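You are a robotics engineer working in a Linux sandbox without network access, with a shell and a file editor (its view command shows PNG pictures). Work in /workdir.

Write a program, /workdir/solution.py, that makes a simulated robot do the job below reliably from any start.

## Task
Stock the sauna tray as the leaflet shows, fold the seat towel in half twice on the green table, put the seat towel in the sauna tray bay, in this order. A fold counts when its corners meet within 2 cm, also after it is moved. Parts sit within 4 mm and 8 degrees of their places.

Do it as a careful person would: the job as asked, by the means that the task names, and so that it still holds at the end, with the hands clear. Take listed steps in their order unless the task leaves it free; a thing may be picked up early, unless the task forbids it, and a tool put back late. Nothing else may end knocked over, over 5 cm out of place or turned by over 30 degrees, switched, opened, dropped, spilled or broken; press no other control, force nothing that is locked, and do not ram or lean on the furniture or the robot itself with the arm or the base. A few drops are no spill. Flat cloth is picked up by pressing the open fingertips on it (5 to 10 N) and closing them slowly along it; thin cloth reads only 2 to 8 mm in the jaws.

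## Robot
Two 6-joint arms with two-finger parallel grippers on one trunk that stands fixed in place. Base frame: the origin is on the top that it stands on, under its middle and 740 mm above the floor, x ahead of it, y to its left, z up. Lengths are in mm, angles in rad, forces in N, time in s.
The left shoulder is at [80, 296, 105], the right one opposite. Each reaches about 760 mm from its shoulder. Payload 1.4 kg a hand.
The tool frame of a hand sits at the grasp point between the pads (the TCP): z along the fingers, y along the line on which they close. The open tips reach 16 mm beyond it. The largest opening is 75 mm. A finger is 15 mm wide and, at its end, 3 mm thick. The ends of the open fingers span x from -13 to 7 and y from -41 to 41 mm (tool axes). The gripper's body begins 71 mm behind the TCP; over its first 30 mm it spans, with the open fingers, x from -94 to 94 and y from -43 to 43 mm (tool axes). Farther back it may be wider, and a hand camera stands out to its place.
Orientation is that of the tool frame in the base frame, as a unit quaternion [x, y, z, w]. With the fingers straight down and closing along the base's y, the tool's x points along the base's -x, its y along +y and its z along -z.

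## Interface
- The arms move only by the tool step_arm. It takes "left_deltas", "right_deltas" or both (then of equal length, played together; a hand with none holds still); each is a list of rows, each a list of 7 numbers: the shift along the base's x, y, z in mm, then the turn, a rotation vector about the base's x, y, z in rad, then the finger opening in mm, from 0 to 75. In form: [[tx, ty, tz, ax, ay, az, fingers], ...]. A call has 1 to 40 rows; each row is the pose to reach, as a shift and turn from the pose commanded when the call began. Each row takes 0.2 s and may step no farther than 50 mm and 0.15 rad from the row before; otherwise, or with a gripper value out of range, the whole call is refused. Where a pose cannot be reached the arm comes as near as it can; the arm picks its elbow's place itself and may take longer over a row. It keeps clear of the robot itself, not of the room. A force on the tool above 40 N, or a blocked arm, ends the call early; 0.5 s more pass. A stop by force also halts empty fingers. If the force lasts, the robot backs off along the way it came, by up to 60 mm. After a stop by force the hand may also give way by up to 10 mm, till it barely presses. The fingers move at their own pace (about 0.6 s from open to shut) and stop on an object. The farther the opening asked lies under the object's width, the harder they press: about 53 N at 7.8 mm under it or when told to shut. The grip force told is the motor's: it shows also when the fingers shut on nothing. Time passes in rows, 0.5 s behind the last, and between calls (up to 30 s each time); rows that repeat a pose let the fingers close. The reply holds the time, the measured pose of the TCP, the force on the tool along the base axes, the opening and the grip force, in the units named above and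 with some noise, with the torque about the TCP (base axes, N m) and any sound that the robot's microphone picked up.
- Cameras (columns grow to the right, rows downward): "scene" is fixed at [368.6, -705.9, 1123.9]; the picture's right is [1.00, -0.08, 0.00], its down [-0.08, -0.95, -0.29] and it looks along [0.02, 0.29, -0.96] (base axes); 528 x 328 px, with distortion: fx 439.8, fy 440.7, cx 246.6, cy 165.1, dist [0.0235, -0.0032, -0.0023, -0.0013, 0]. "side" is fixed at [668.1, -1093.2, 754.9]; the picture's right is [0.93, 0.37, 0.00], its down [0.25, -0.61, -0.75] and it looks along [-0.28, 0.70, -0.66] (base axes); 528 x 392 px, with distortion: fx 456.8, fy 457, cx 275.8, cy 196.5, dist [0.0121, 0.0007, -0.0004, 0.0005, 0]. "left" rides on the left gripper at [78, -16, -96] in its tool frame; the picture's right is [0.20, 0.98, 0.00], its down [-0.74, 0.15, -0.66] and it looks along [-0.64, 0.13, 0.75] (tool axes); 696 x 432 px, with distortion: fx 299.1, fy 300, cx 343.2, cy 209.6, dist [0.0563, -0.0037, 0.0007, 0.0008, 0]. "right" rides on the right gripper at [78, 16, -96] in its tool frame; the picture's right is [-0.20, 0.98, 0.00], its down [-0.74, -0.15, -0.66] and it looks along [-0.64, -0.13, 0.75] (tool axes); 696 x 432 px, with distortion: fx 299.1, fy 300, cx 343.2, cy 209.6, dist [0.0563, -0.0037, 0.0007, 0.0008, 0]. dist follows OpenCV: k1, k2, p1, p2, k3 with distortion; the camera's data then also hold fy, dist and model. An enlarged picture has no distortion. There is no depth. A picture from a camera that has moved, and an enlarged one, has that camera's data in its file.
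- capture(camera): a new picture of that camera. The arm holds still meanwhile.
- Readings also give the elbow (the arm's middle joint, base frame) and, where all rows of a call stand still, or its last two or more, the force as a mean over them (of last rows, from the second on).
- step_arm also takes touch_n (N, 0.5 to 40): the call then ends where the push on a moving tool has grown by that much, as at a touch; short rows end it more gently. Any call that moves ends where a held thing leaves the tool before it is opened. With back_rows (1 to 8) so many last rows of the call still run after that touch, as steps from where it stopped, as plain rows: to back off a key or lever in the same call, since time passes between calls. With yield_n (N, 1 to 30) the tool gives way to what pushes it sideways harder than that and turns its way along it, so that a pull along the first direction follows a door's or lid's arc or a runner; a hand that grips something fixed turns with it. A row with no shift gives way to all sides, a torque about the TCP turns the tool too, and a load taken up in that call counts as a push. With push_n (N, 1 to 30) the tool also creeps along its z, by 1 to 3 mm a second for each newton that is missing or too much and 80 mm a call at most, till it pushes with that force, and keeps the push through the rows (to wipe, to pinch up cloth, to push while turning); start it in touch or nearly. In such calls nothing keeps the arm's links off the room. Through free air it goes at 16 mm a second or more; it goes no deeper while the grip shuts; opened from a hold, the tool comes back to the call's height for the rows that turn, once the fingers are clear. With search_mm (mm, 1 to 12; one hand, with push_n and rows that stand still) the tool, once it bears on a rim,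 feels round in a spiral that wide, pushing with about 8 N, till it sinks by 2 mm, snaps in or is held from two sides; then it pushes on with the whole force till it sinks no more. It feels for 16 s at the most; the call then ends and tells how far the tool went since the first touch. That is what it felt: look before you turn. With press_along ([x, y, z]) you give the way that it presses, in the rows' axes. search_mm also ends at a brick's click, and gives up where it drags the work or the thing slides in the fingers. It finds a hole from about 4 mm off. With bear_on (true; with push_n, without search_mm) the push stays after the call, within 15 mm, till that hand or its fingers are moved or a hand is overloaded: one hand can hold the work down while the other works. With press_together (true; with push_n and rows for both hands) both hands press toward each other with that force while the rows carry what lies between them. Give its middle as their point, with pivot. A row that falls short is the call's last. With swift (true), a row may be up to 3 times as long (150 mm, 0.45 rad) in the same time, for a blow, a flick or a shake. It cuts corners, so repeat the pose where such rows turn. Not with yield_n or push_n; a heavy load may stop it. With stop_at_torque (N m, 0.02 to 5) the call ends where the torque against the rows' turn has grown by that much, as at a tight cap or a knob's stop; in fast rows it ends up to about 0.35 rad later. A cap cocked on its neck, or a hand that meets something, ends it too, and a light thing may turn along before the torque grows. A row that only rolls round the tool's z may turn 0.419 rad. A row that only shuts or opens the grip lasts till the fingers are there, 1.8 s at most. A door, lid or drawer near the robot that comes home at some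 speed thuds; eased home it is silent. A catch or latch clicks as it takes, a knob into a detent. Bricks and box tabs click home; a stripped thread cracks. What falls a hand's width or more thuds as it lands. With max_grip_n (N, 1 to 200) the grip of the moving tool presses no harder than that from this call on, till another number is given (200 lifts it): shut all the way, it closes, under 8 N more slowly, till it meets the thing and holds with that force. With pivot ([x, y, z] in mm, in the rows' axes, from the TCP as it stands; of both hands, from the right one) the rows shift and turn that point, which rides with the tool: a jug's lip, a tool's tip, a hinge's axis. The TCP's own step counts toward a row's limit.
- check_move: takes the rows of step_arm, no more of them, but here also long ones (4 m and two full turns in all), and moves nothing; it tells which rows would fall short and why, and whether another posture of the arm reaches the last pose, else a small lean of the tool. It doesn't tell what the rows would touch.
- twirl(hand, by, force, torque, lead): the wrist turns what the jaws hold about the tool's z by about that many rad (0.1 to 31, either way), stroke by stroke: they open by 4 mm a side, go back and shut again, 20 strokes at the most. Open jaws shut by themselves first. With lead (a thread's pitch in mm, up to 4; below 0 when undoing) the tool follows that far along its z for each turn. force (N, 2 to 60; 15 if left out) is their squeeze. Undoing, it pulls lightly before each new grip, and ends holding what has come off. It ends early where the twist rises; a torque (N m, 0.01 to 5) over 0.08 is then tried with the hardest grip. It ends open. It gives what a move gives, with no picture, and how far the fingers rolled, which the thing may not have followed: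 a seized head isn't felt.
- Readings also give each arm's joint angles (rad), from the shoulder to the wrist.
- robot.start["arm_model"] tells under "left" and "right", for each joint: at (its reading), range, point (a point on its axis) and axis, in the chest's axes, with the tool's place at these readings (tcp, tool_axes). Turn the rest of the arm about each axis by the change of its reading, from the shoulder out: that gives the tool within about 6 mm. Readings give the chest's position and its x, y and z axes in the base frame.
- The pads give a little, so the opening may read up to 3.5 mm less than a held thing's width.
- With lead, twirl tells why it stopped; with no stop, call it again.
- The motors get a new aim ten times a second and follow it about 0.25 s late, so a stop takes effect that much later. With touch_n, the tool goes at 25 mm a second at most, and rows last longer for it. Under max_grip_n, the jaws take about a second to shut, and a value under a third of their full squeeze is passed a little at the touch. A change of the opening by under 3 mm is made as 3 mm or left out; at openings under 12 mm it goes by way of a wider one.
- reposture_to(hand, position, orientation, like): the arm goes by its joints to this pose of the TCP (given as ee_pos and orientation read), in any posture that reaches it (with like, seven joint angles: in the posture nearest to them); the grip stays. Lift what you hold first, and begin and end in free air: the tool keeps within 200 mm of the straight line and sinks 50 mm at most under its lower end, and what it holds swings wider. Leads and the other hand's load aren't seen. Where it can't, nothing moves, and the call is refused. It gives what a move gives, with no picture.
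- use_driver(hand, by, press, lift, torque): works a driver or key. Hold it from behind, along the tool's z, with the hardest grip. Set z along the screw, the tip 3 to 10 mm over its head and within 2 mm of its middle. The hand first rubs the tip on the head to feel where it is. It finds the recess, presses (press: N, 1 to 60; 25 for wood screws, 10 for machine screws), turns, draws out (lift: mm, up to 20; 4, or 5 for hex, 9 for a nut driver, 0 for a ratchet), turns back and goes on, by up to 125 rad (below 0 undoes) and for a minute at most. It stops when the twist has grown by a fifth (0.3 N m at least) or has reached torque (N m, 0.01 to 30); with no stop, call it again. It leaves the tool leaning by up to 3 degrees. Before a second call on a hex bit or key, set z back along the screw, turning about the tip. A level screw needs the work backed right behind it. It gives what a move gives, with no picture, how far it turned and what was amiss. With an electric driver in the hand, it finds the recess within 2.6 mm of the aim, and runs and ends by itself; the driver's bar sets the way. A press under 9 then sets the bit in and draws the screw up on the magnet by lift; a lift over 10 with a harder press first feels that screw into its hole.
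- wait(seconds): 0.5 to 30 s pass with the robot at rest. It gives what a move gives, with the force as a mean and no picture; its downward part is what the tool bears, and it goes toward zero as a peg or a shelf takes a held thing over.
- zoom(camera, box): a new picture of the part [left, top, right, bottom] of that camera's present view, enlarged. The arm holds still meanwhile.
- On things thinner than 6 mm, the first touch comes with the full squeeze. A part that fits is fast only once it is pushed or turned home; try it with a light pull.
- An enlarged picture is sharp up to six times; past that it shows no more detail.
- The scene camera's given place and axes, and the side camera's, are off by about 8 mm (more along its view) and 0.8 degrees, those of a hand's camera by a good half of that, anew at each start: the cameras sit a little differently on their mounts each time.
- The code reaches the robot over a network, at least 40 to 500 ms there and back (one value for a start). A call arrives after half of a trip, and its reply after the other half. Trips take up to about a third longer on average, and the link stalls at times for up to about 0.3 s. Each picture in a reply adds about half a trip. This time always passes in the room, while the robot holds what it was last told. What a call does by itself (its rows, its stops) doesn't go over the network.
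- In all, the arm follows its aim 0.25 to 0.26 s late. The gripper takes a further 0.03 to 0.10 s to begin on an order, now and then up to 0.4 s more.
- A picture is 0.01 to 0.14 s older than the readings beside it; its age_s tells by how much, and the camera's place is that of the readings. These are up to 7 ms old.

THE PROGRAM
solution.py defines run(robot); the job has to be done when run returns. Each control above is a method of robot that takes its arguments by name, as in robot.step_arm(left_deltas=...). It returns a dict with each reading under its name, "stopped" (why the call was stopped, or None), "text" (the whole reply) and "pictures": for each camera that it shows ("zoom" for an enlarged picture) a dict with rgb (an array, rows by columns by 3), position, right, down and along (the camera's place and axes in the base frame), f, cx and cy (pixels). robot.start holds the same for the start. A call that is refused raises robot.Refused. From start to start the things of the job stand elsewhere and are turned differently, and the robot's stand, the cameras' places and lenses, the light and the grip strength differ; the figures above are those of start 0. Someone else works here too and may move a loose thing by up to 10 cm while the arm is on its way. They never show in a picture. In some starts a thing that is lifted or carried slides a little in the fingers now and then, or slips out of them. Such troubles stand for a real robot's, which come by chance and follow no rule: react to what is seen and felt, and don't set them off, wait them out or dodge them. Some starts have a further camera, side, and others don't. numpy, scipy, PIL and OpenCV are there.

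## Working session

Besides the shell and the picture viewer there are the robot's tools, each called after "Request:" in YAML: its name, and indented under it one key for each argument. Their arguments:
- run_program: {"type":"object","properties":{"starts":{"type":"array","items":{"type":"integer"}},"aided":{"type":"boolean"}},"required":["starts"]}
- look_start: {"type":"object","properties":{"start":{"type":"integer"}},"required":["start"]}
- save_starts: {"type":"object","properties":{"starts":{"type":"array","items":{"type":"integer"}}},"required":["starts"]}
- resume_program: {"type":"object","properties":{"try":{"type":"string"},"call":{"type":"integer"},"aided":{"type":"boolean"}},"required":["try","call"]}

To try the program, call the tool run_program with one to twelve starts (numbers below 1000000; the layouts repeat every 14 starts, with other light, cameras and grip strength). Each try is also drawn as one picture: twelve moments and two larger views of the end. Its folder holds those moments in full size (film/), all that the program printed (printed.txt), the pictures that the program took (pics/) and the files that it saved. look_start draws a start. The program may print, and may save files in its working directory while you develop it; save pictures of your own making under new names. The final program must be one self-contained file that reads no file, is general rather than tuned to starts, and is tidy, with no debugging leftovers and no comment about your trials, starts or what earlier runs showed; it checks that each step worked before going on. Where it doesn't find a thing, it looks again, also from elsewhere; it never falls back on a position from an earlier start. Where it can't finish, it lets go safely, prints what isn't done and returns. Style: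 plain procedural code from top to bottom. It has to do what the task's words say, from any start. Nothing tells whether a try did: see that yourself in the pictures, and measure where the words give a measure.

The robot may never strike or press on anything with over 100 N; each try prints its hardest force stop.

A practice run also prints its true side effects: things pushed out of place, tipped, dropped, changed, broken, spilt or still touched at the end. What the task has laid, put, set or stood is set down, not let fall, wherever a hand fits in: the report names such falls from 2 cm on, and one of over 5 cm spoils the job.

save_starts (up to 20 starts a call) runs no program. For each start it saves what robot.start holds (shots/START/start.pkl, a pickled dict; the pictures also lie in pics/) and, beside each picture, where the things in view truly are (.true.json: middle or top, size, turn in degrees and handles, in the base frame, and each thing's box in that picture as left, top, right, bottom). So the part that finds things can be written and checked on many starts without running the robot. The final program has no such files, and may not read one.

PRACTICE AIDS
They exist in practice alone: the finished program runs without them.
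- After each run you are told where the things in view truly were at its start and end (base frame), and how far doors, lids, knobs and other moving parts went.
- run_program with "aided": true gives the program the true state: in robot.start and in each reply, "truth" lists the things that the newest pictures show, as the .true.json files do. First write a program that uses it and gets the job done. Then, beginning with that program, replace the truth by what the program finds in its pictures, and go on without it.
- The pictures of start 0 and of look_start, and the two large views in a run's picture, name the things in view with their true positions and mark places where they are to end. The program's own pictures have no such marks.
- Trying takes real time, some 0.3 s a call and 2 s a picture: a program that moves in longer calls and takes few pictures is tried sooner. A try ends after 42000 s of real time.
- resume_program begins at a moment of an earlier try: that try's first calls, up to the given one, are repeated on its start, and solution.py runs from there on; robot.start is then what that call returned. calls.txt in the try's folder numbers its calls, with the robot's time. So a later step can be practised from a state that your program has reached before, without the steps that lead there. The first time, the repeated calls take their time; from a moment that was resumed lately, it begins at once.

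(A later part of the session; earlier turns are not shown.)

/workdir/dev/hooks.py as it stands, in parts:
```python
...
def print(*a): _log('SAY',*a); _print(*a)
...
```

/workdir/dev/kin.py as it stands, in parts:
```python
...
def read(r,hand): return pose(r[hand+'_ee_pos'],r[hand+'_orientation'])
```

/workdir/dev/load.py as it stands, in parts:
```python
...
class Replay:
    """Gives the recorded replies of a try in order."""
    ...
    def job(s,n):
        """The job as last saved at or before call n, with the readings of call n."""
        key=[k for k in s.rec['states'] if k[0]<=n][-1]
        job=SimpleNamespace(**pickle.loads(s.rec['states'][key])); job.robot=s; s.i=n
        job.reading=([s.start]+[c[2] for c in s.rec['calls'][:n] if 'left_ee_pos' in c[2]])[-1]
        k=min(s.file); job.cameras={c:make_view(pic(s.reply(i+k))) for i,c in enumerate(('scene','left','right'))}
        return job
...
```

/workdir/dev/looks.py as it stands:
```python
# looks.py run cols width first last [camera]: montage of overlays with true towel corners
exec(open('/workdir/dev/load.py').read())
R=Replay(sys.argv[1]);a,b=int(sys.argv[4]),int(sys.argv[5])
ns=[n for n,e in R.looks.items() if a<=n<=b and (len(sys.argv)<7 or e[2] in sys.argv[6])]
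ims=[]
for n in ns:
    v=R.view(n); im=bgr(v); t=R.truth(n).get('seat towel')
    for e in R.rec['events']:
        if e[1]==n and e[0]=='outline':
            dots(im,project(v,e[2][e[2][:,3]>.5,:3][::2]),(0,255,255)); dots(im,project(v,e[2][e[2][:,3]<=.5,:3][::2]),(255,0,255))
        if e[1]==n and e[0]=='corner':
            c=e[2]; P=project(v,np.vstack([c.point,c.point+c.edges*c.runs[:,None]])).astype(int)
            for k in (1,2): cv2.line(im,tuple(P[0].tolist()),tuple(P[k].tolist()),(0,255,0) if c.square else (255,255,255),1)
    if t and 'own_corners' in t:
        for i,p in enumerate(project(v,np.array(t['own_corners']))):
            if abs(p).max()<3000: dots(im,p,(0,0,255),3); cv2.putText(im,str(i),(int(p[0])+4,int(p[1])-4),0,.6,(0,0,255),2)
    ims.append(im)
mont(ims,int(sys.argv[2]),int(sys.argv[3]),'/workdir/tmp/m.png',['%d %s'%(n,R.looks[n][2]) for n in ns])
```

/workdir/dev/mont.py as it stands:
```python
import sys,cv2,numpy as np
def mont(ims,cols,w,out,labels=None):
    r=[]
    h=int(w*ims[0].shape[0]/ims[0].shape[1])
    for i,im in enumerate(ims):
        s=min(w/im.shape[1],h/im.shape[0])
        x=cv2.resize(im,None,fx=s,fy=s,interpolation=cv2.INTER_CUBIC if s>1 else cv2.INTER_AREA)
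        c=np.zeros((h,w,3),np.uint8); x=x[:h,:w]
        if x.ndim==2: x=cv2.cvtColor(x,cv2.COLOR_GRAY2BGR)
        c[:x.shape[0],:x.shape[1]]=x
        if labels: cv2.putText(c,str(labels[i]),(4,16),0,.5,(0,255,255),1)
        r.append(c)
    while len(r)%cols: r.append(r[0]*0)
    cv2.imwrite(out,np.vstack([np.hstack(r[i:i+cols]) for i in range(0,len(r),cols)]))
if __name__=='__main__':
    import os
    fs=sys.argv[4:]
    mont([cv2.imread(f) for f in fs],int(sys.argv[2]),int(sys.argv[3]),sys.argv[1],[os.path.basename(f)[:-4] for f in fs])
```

```bash
cd /workdir && cut -c1-200 runs/046_start2/log.txt | grep -v "step" | tail -75; python3 dev/looks.py 046_start2 4 480 400 480
```

```text
384 t774  corner 264 -294 square 92 runs [220 220] true#2 err -7.0 2.6 2.0
384 t774 FIRST_FOLD
384 t774 TAKE_TIP left
386 t778  outline left 497 TRUE 429 94 20 | 422 -223 42 | 271 -297 3 | 161 20 7 open 0.68
386 t778  corner 159 15 square 94 runs [66 46] true#3 err -2.2 -5.1 -2.0
386 t778 PINCH
392 t790 PINCHED left 2.4 0.7 3.2 4.4 yaw -124 lean 8
392 t790 TAKE_TIP right
395 t796  outline right 315 TRUE 429 94 20 | 421 -223 42 | 267 -295 3 | 189 11 16 open 0.67
395 t796  corner 266 -295 square 88 runs [62 54] true#2 err -0.9 -0.0 2.0
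395 t796 PINCH
402 t808 PINCHED right 2.4 -1.9 3.4 -0.0 yaw -61 lean 8
409 t828 PEEK  TRUE 125 -132 4 | 434 -261 6 | 529 -8 206 | 241 122 199 open 0.71
410 t828  outline left 429 TRUE 125 -132 4 | 434 -261 6 | 529 -8 206 | 241 122 199 open 0.71
410 t828  corner 117 -149 square 82 runs [220 220] true#0 err -7.6 -16.7 1.0
410 t828  corner 324 -226 BLUNT 67 runs [220  12] true#1 err -109.7 35.1 -1.0
411 t828  outline right 479 TRUE 125 -132 4 | 434 -261 6 | 529 -8 206 | 241 122 199 open 0.71
411 t828  corner 484 -129 BLUNT 76 runs [12 90] true#1 err 50.4 131.6 -1.0
411 t828  corner 793 -36 BLUNT 55 runs [162  12] true#2 err 263.6 -28.3 -201.0
413 t833 PEEK  TRUE 125 -132 4 | 435 -260 6 | 463 -145 86 | 180 -12 87 open 0.6
414 t833  outline left 1160 TRUE 125 -132 4 | 435 -260 6 | 463 -145 86 | 180 -12 87 open 0.6
414 t833  corner 122 -145 square 90 runs [212 100] true#0 err -2.6 -13.1 1.0
414 t833  corner 545 -264 BLUNT 18 runs [12 12] true#1 err 110.1 -4.2 -1.0
415 t833  outline right 407 TRUE 125 -132 4 | 435 -260 6 | 463 -145 86 | 180 -12 87 open 0.6
415 t833  corner 339 -225 BLUNT 86 runs [ 12 114] true#1 err -95.7 35.3 -1.0
415 t833  corner 436 -262 square 91 runs [104 122] true#1 err 0.7 -1.9 -1.0
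417 t838 PEEK  TRUE 125 -132 4 | 435 -260 6 | 438 -236 30 | 149 -125 33 open 0.52
419 t840 PEEK  TRUE 125 -131 3 | 435 -260 6 | 437 -237 21 | 151 -126 19 open 0.52
420 t840 GRIP left [0 3] 10 -26 19 | 5 2 8 tcp 148.7 -130.3 27.1 TRUE 125 -131 3 | 435 -260 6 | 437 -237 21 | 151 -126 19 open 0.52
421 t840 GRIP right [1 2] -17 -25 20 | -15 0 9 tcp 422.1 -235.7 29.6 TRUE 125 -131 3 | 435 -260 6 | 437 -237 21 | 151 -126 19 open 0.52
421 t840 LET_DOWN
423 t844 INSPECT_FOLD
426 t852  outline right 640 TRUE 113 -137 3 | 426 -261 6 | 428 -255 14 | 132 -139 18 open 0.51
430 t865  outline left 582 TRUE 113 -137 3 | 426 -261 6 | 428 -255 14 | 132 -139 18 open 0.51
431 t870  corner 187 47 square 88 runs [220 220] true#3 err 55.3 186.5 -8.0
431 t870  corner 112 -129 square 99 runs [220  88] true#0 err -0.6 7.6 7.0
431 t870  corner 492 -75 BLUNT 36 runs [12 12] true#2 err 64.4 180.0 -4.0
431 t870  corner 416 -246 square 92 runs [220 214] true#2 err -11.6 8.9 -4.0
431 t870 SIDES 328.8 325.6 192.1 187.3
431 t870 STACK fold1 -172 -14 3 | 164 7 6 | 163 14 14 | -154 -7 18 max 337
431 t870 FOLD1DONE
431 t870 SECOND_FOLD
431 t870 TAKE_TIP left
434 t875  outline left 414 TRUE 113 -137 3 | 426 -261 6 | 428 -255 14 | 132 -139 18 open 0.51
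434 t875  corner 188 42 square 89 runs [66 70] true#3 err 55.7 181.1 -8.0
434 t875 PINCH
442 t889 PINCHED left 3.2 3.4 -1.3 6.2 yaw -163 lean 12
442 t889 TAKE_TIP right
446 t901  outline right 339 TRUE 112 -128 3 | 424 -258 6 | 427 -252 13 | 127 -127 20 open 0.5
446 t901  corner 108 -125 BLUNT 115 runs [56 68] true#0 err -4.1 2.8 7.0
446 t901 PINCH
452 t913 PINCHED right 3.8 -2.2 2.6 4.4 yaw -218 lean 31
457 t928 PEEK  TRUE 366 -193 90 | 427 -259 6 | 430 -254 13 | 353 -195 98 open 0.3
458 t928  outline left 907 TRUE 366 -193 90 | 427 -259 6 | 430 -254 13 | 353 -195 98 open 0.3
458 t928  corner 493 -77 BLUNT 84 runs [12 62] true#2 err 63.4 177.0 -3.0
458 t928  corner 373 -355 BLUNT 53 runs [96 12] true#1 err -54.4 -96.3 4.0
459 t928  outline right 909 TRUE 366 -193 90 | 427 -259 6 | 430 -254 13 | 353 -195 98 open 0.3
459 t928  corner 629 7 BLUNT 149 runs [ 52 140] true#2 err 199.0 261.3 -3.0
459 t928  corner 427 -251 BLUNT 80 runs [152  34] true#2 err -3.1 2.5 -3.0
461 t933 PEEK  TRUE 422 -220 50 | 428 -260 6 | 431 -254 13 | 408 -221 58 open 0.27
463 t936 PEEK  TRUE 426 -221 40 | 428 -260 6 | 431 -254 13 | 412 -223 48 open 0.27
464 t936 GRIP left []  tcp 460.2 -77.5 36.1 TRUE 426 -221 40 | 428 -260 6 | 431 -254 13 | 412 -223 48 open 0.27
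465 t936 GRIP right [0 2 3] -24 4 15 | -23 -32 38 | -16 1 1 tcp 397.7 -220.5 40.8 TRUE 426 -221 40 | 428 -260 6 | 431 -254 13 | 412 -223 48 open 0.27
465 t936 LET_DOWN
467 t941 INSPECT_FOLD
470 t949  outline right 383 TRUE 423 -236 22 | 428 -260 6 | 432 -254 12 | 418 -251 15 open 0.27
472 t957  corner 331 -18 square 78 runs [112 220] true#0 err -92.2 217.9 -2.0
472 t957  corner 266 -209 square 87 runs [220 188] true#3 err -151.8 41.9 5.0
472 t957  corner 491 -69 square 71 runs [218  64] true#0 err 67.6 167.3 -2.0
472 t957  corner 423 -255 square 90 runs [194 210] true#3 err 5.5 -3.7 5.0
472 t957 SIDES 167.6 163.8 201.7 197.7
472 t957 STACK fold2 7 -8 6 | 8 -1 12 | -6 -4 15 | -8 12 22 max 25
473 t957 PEEK  TRUE 423 -236 22 | 428 -260 6 | 432 -254 12 | 418 -251 15 open 0.27
473 t957 END
473 t957 END cpu 3 8
```

View /workdir/tmp/m.png

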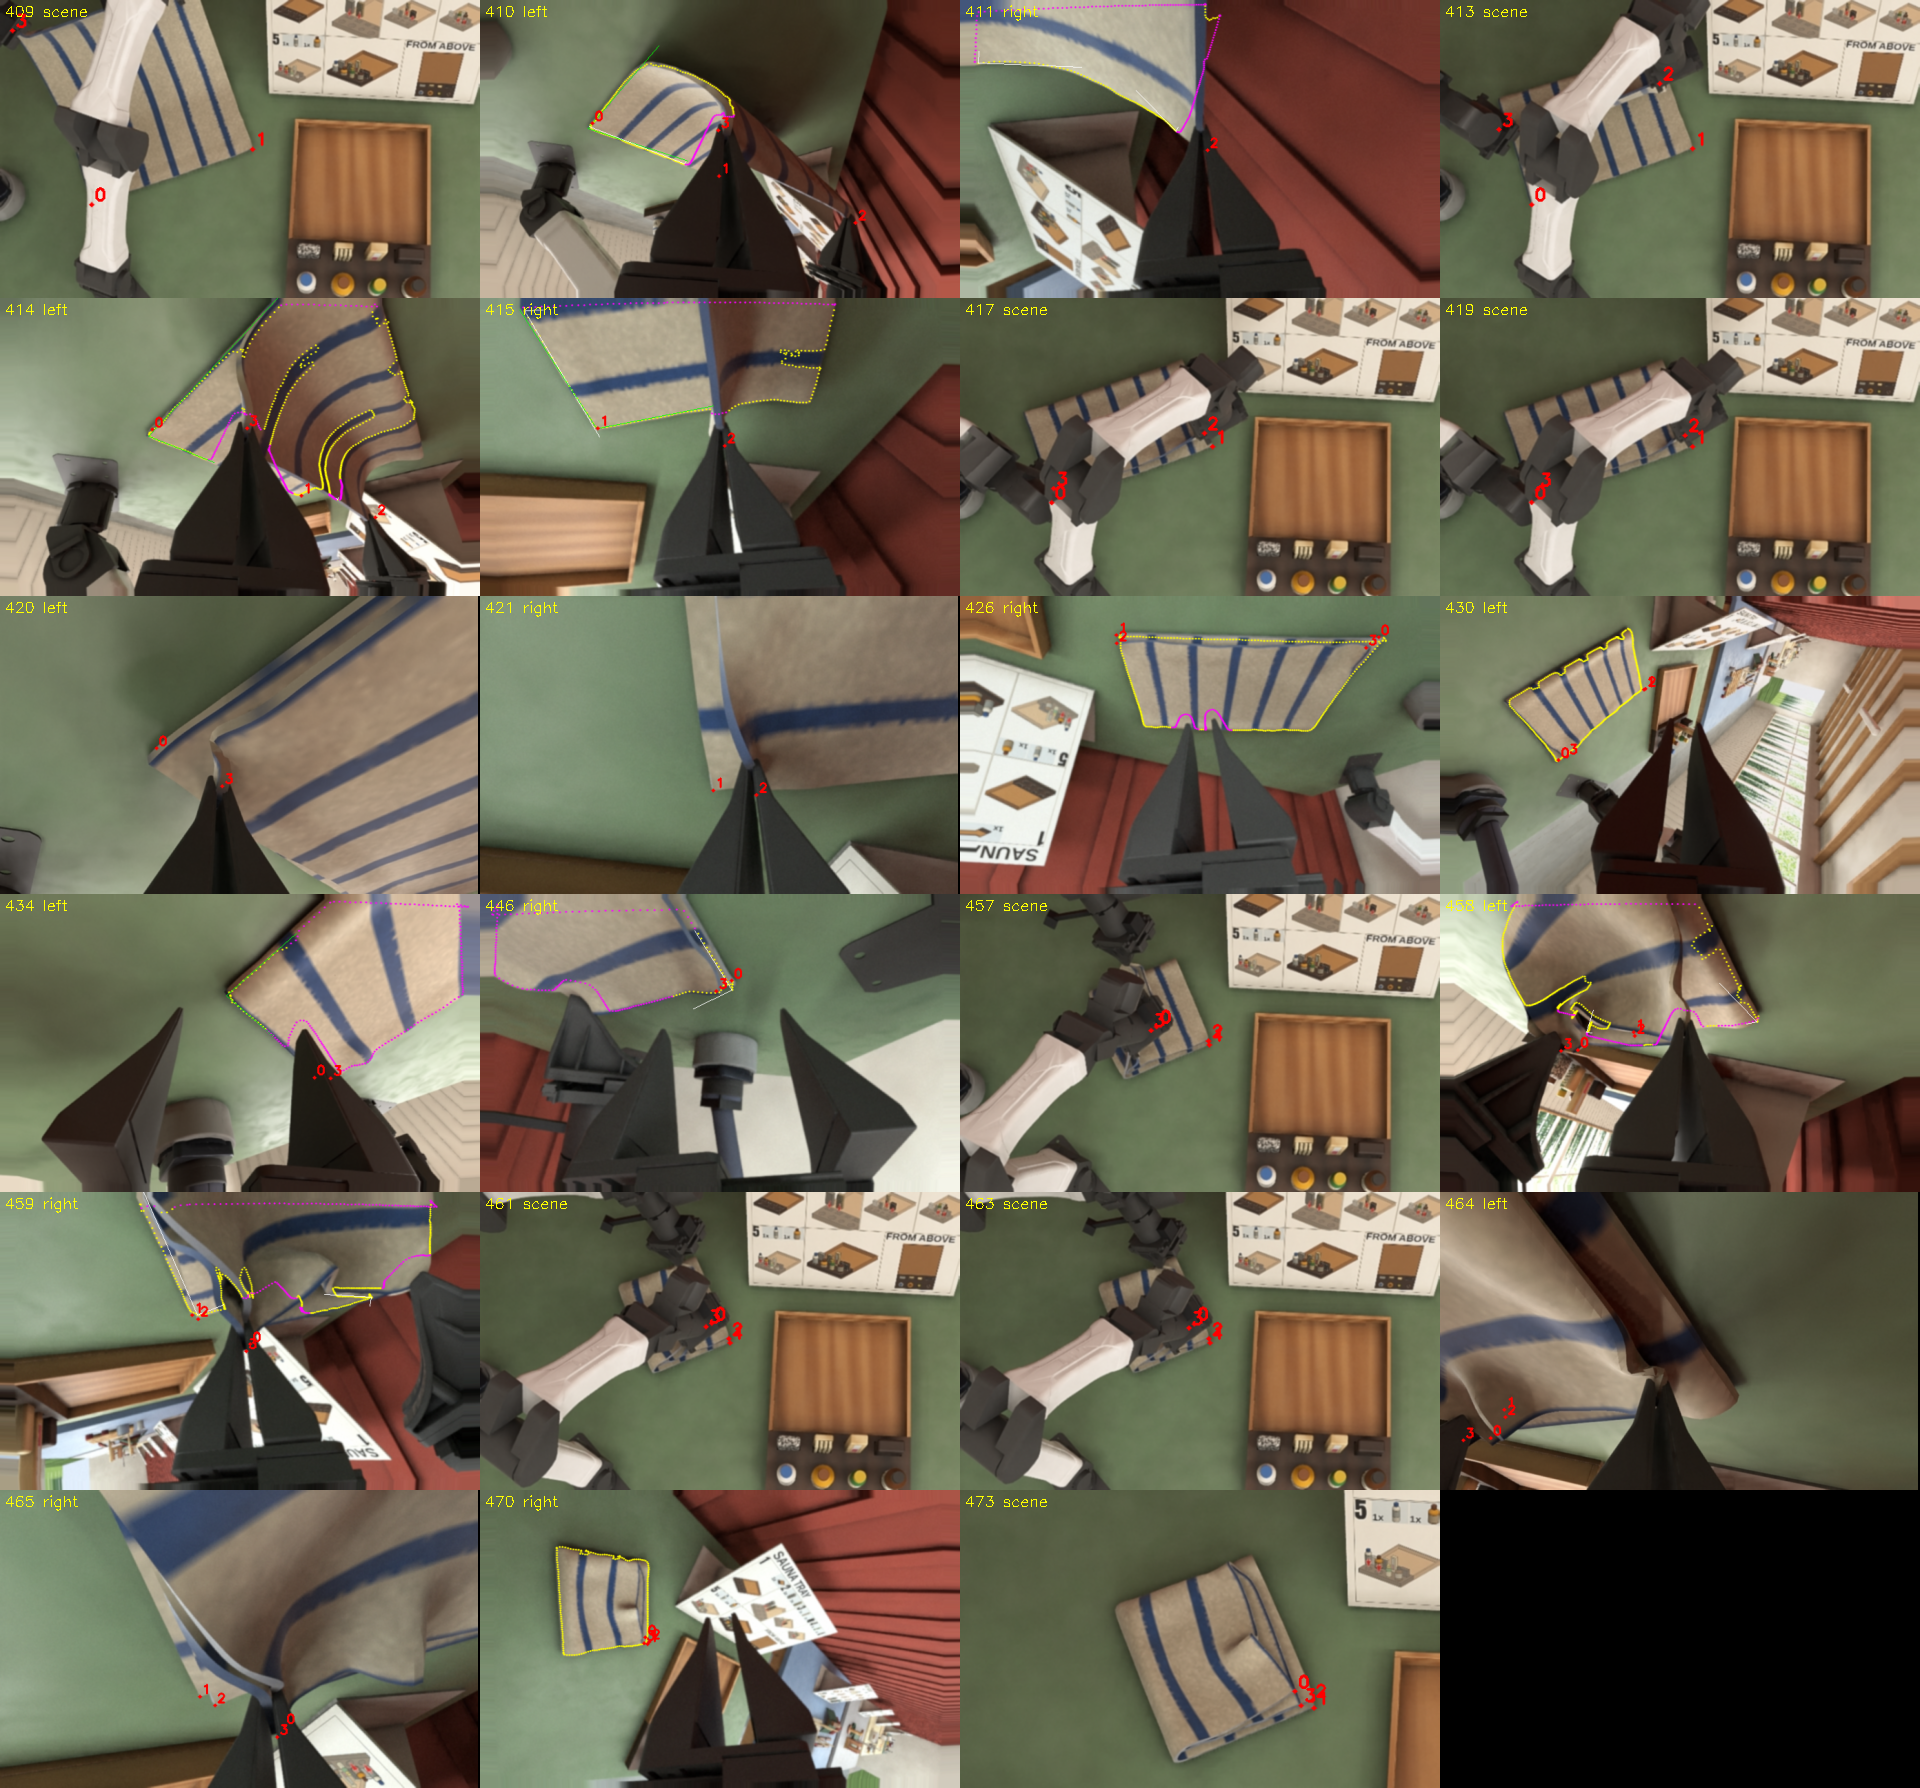

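```bash
cd /workdir
grep -h "GRIP\|PINCHED" runs/044_start2/log.txt runs/042_start2/log.txt runs/038_start2/log.txt | cut -c1-110; cat > dev/t44.py <<'EOF'
exec(open('/workdir/dev/load.py').read())
R=Replay('025_start2'); job=R.job(304)
ns=[n for n,e in R.looks.items() if e[2]!='scene']; print(ns)
print([l for l in open('/workdir/runs/025_start2/log.txt') if 'match' in l]); print(job.arms['left'].errors, Replay('046_start2').job(400).arms['left'].errors)
EOF
python3 dev/t44.py
```

```text
429 t762 PINCHED left 4.6 -1.2 3.6 4.3 yaw -63 lean 12
439 t784 PINCHED right 4.3 1.7 -5.1 6.2 yaw -254 lean 12
388 t680 PINCHED left 2.4 -0.8 1.3 3.9 yaw -105 lean 7
399 t703 PINCHED right 2.4 1.6 -1.1 0.4 yaw -242 lean 7
409 t728 GRIP left [0 3] 12 2 12 | 27 -19 19 tcp 174.3 4.1 27.1 TRUE 175 16 15 | 283 -269 20 | 269 -286 3 | 15
410 t728 GRIP right [1 2] 5 -0 8 | 11 21 25 tcp 279.6 -264.7 27.7 TRUE 175 16 15 | 283 -269 20 | 269 -286 3 | 
422 t752 PINCHED right 4.3 -0.6 2.9 4.4 yaw 18 lean 15
426 t762 GRIP right [0 3] 39 -31 -2 | 48 -16 7 tcp 340.6 -237.4 35.9 TRUE 309 -270 15 | 270 -282 12 | 268 -285
386 t677 PINCHED left 2.7 -1.2 3.2 3.3 yaw -112 lean 0
395 t698 PINCHED right 2.4 -0.9 -2.3 0.4 yaw -248 lean 0
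405 t722 GRIP left 0 12.5 0.1 12.9 tcp 281.8 86.8 27.9 TRUE 285 99 15 | 280 -220 26 | 260 -227 3 | 267 108 7 o
406 t722 GRIP right 1 10.7 -0.8 2.7 tcp 277.0 -209.7 28.6 TRUE 285 99 15 | 280 -220 26 | 260 -227 3 | 267 108 
[274, 276, 278, 281, 283, 288, 290, 292, 294, 297, 299, 301, 304, 306]
['302 t529 match True 1.5 1.0 0.3 4.2 1.4 1.1 | 4.4 -5.8 -0.5 -3.6 -3.6 5.1\n']
[ 0.03  0.02  0.    0.07  0.02  0.02  4.44 -5.77 -0.52 -3.6  -3.57  5.05  0.   -0.   -0.  ] [ 0.03  0.02  0.    0.07  0.02  0.02  4.44 -5.77 -0.52 -3.6  -3.57  5.05  0.   -0.   -0.  ]
```

```bash
cd /workdir && ls && ls dev dev/src && wc -l dev/src/*.py
```

```text
dev
pics
runs
shots
solution.py
start0
tmp
dev:
build.sh
calfit.py
crop.py
dry.py
ed.py
exp1.py
exp2.py
exp3.py
explib.py
gripview.py
held_data.py
hooks.py
kin.py
load.py
looks.py
mont.py
ov.py
rp.py
src
sum.sh
t1.py
t10.py
t11.py
t12.py
t13.py
t14.py
t15.py
t16.py
t17.py
t18.py
t19.py
t2.py
t20.py
t21.py
t22.py
t23.py
t24.py
t25.py
t26.py
t27.py
t28.py
t29.py
t3.py
t30.py
t31.py
t32.py
t33.py
t34.py
t35.py
t36.py
t37.py
t38.py
t39.py
t4.py
t40.py
t41.py
t42.py
t43.py
t44.py
t5.py
t6.py
t7.py
t8.py
t9.py
vis0.py
x1.py
x2.py
x3.py
x4.py
xlib.py

dev/src:
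10_geometry.py
15_body.py
20_things.py
30_vision.py
40_arms.py
50_planning.py
60_survey.py
70_grasps.py
80_stocking.py
90_cloth.py
92_spreading.py
95_folding.py
99_run.py
   126 dev/src/10_geometry.py
    28 dev/src/15_body.py
   137 dev/src/20_things.py
   209 dev/src/30_vision.py
   152 dev/src/40_arms.py
   160 dev/src/50_planning.py
   350 dev/src/60_survey.py
   171 dev/src/70_grasps.py
   352 dev/src/80_stocking.py
   253 dev/src/90_cloth.py
    81 dev/src/92_spreading.py
    88 dev/src/95_folding.py
    18 dev/src/99_run.py
  2125 total
```

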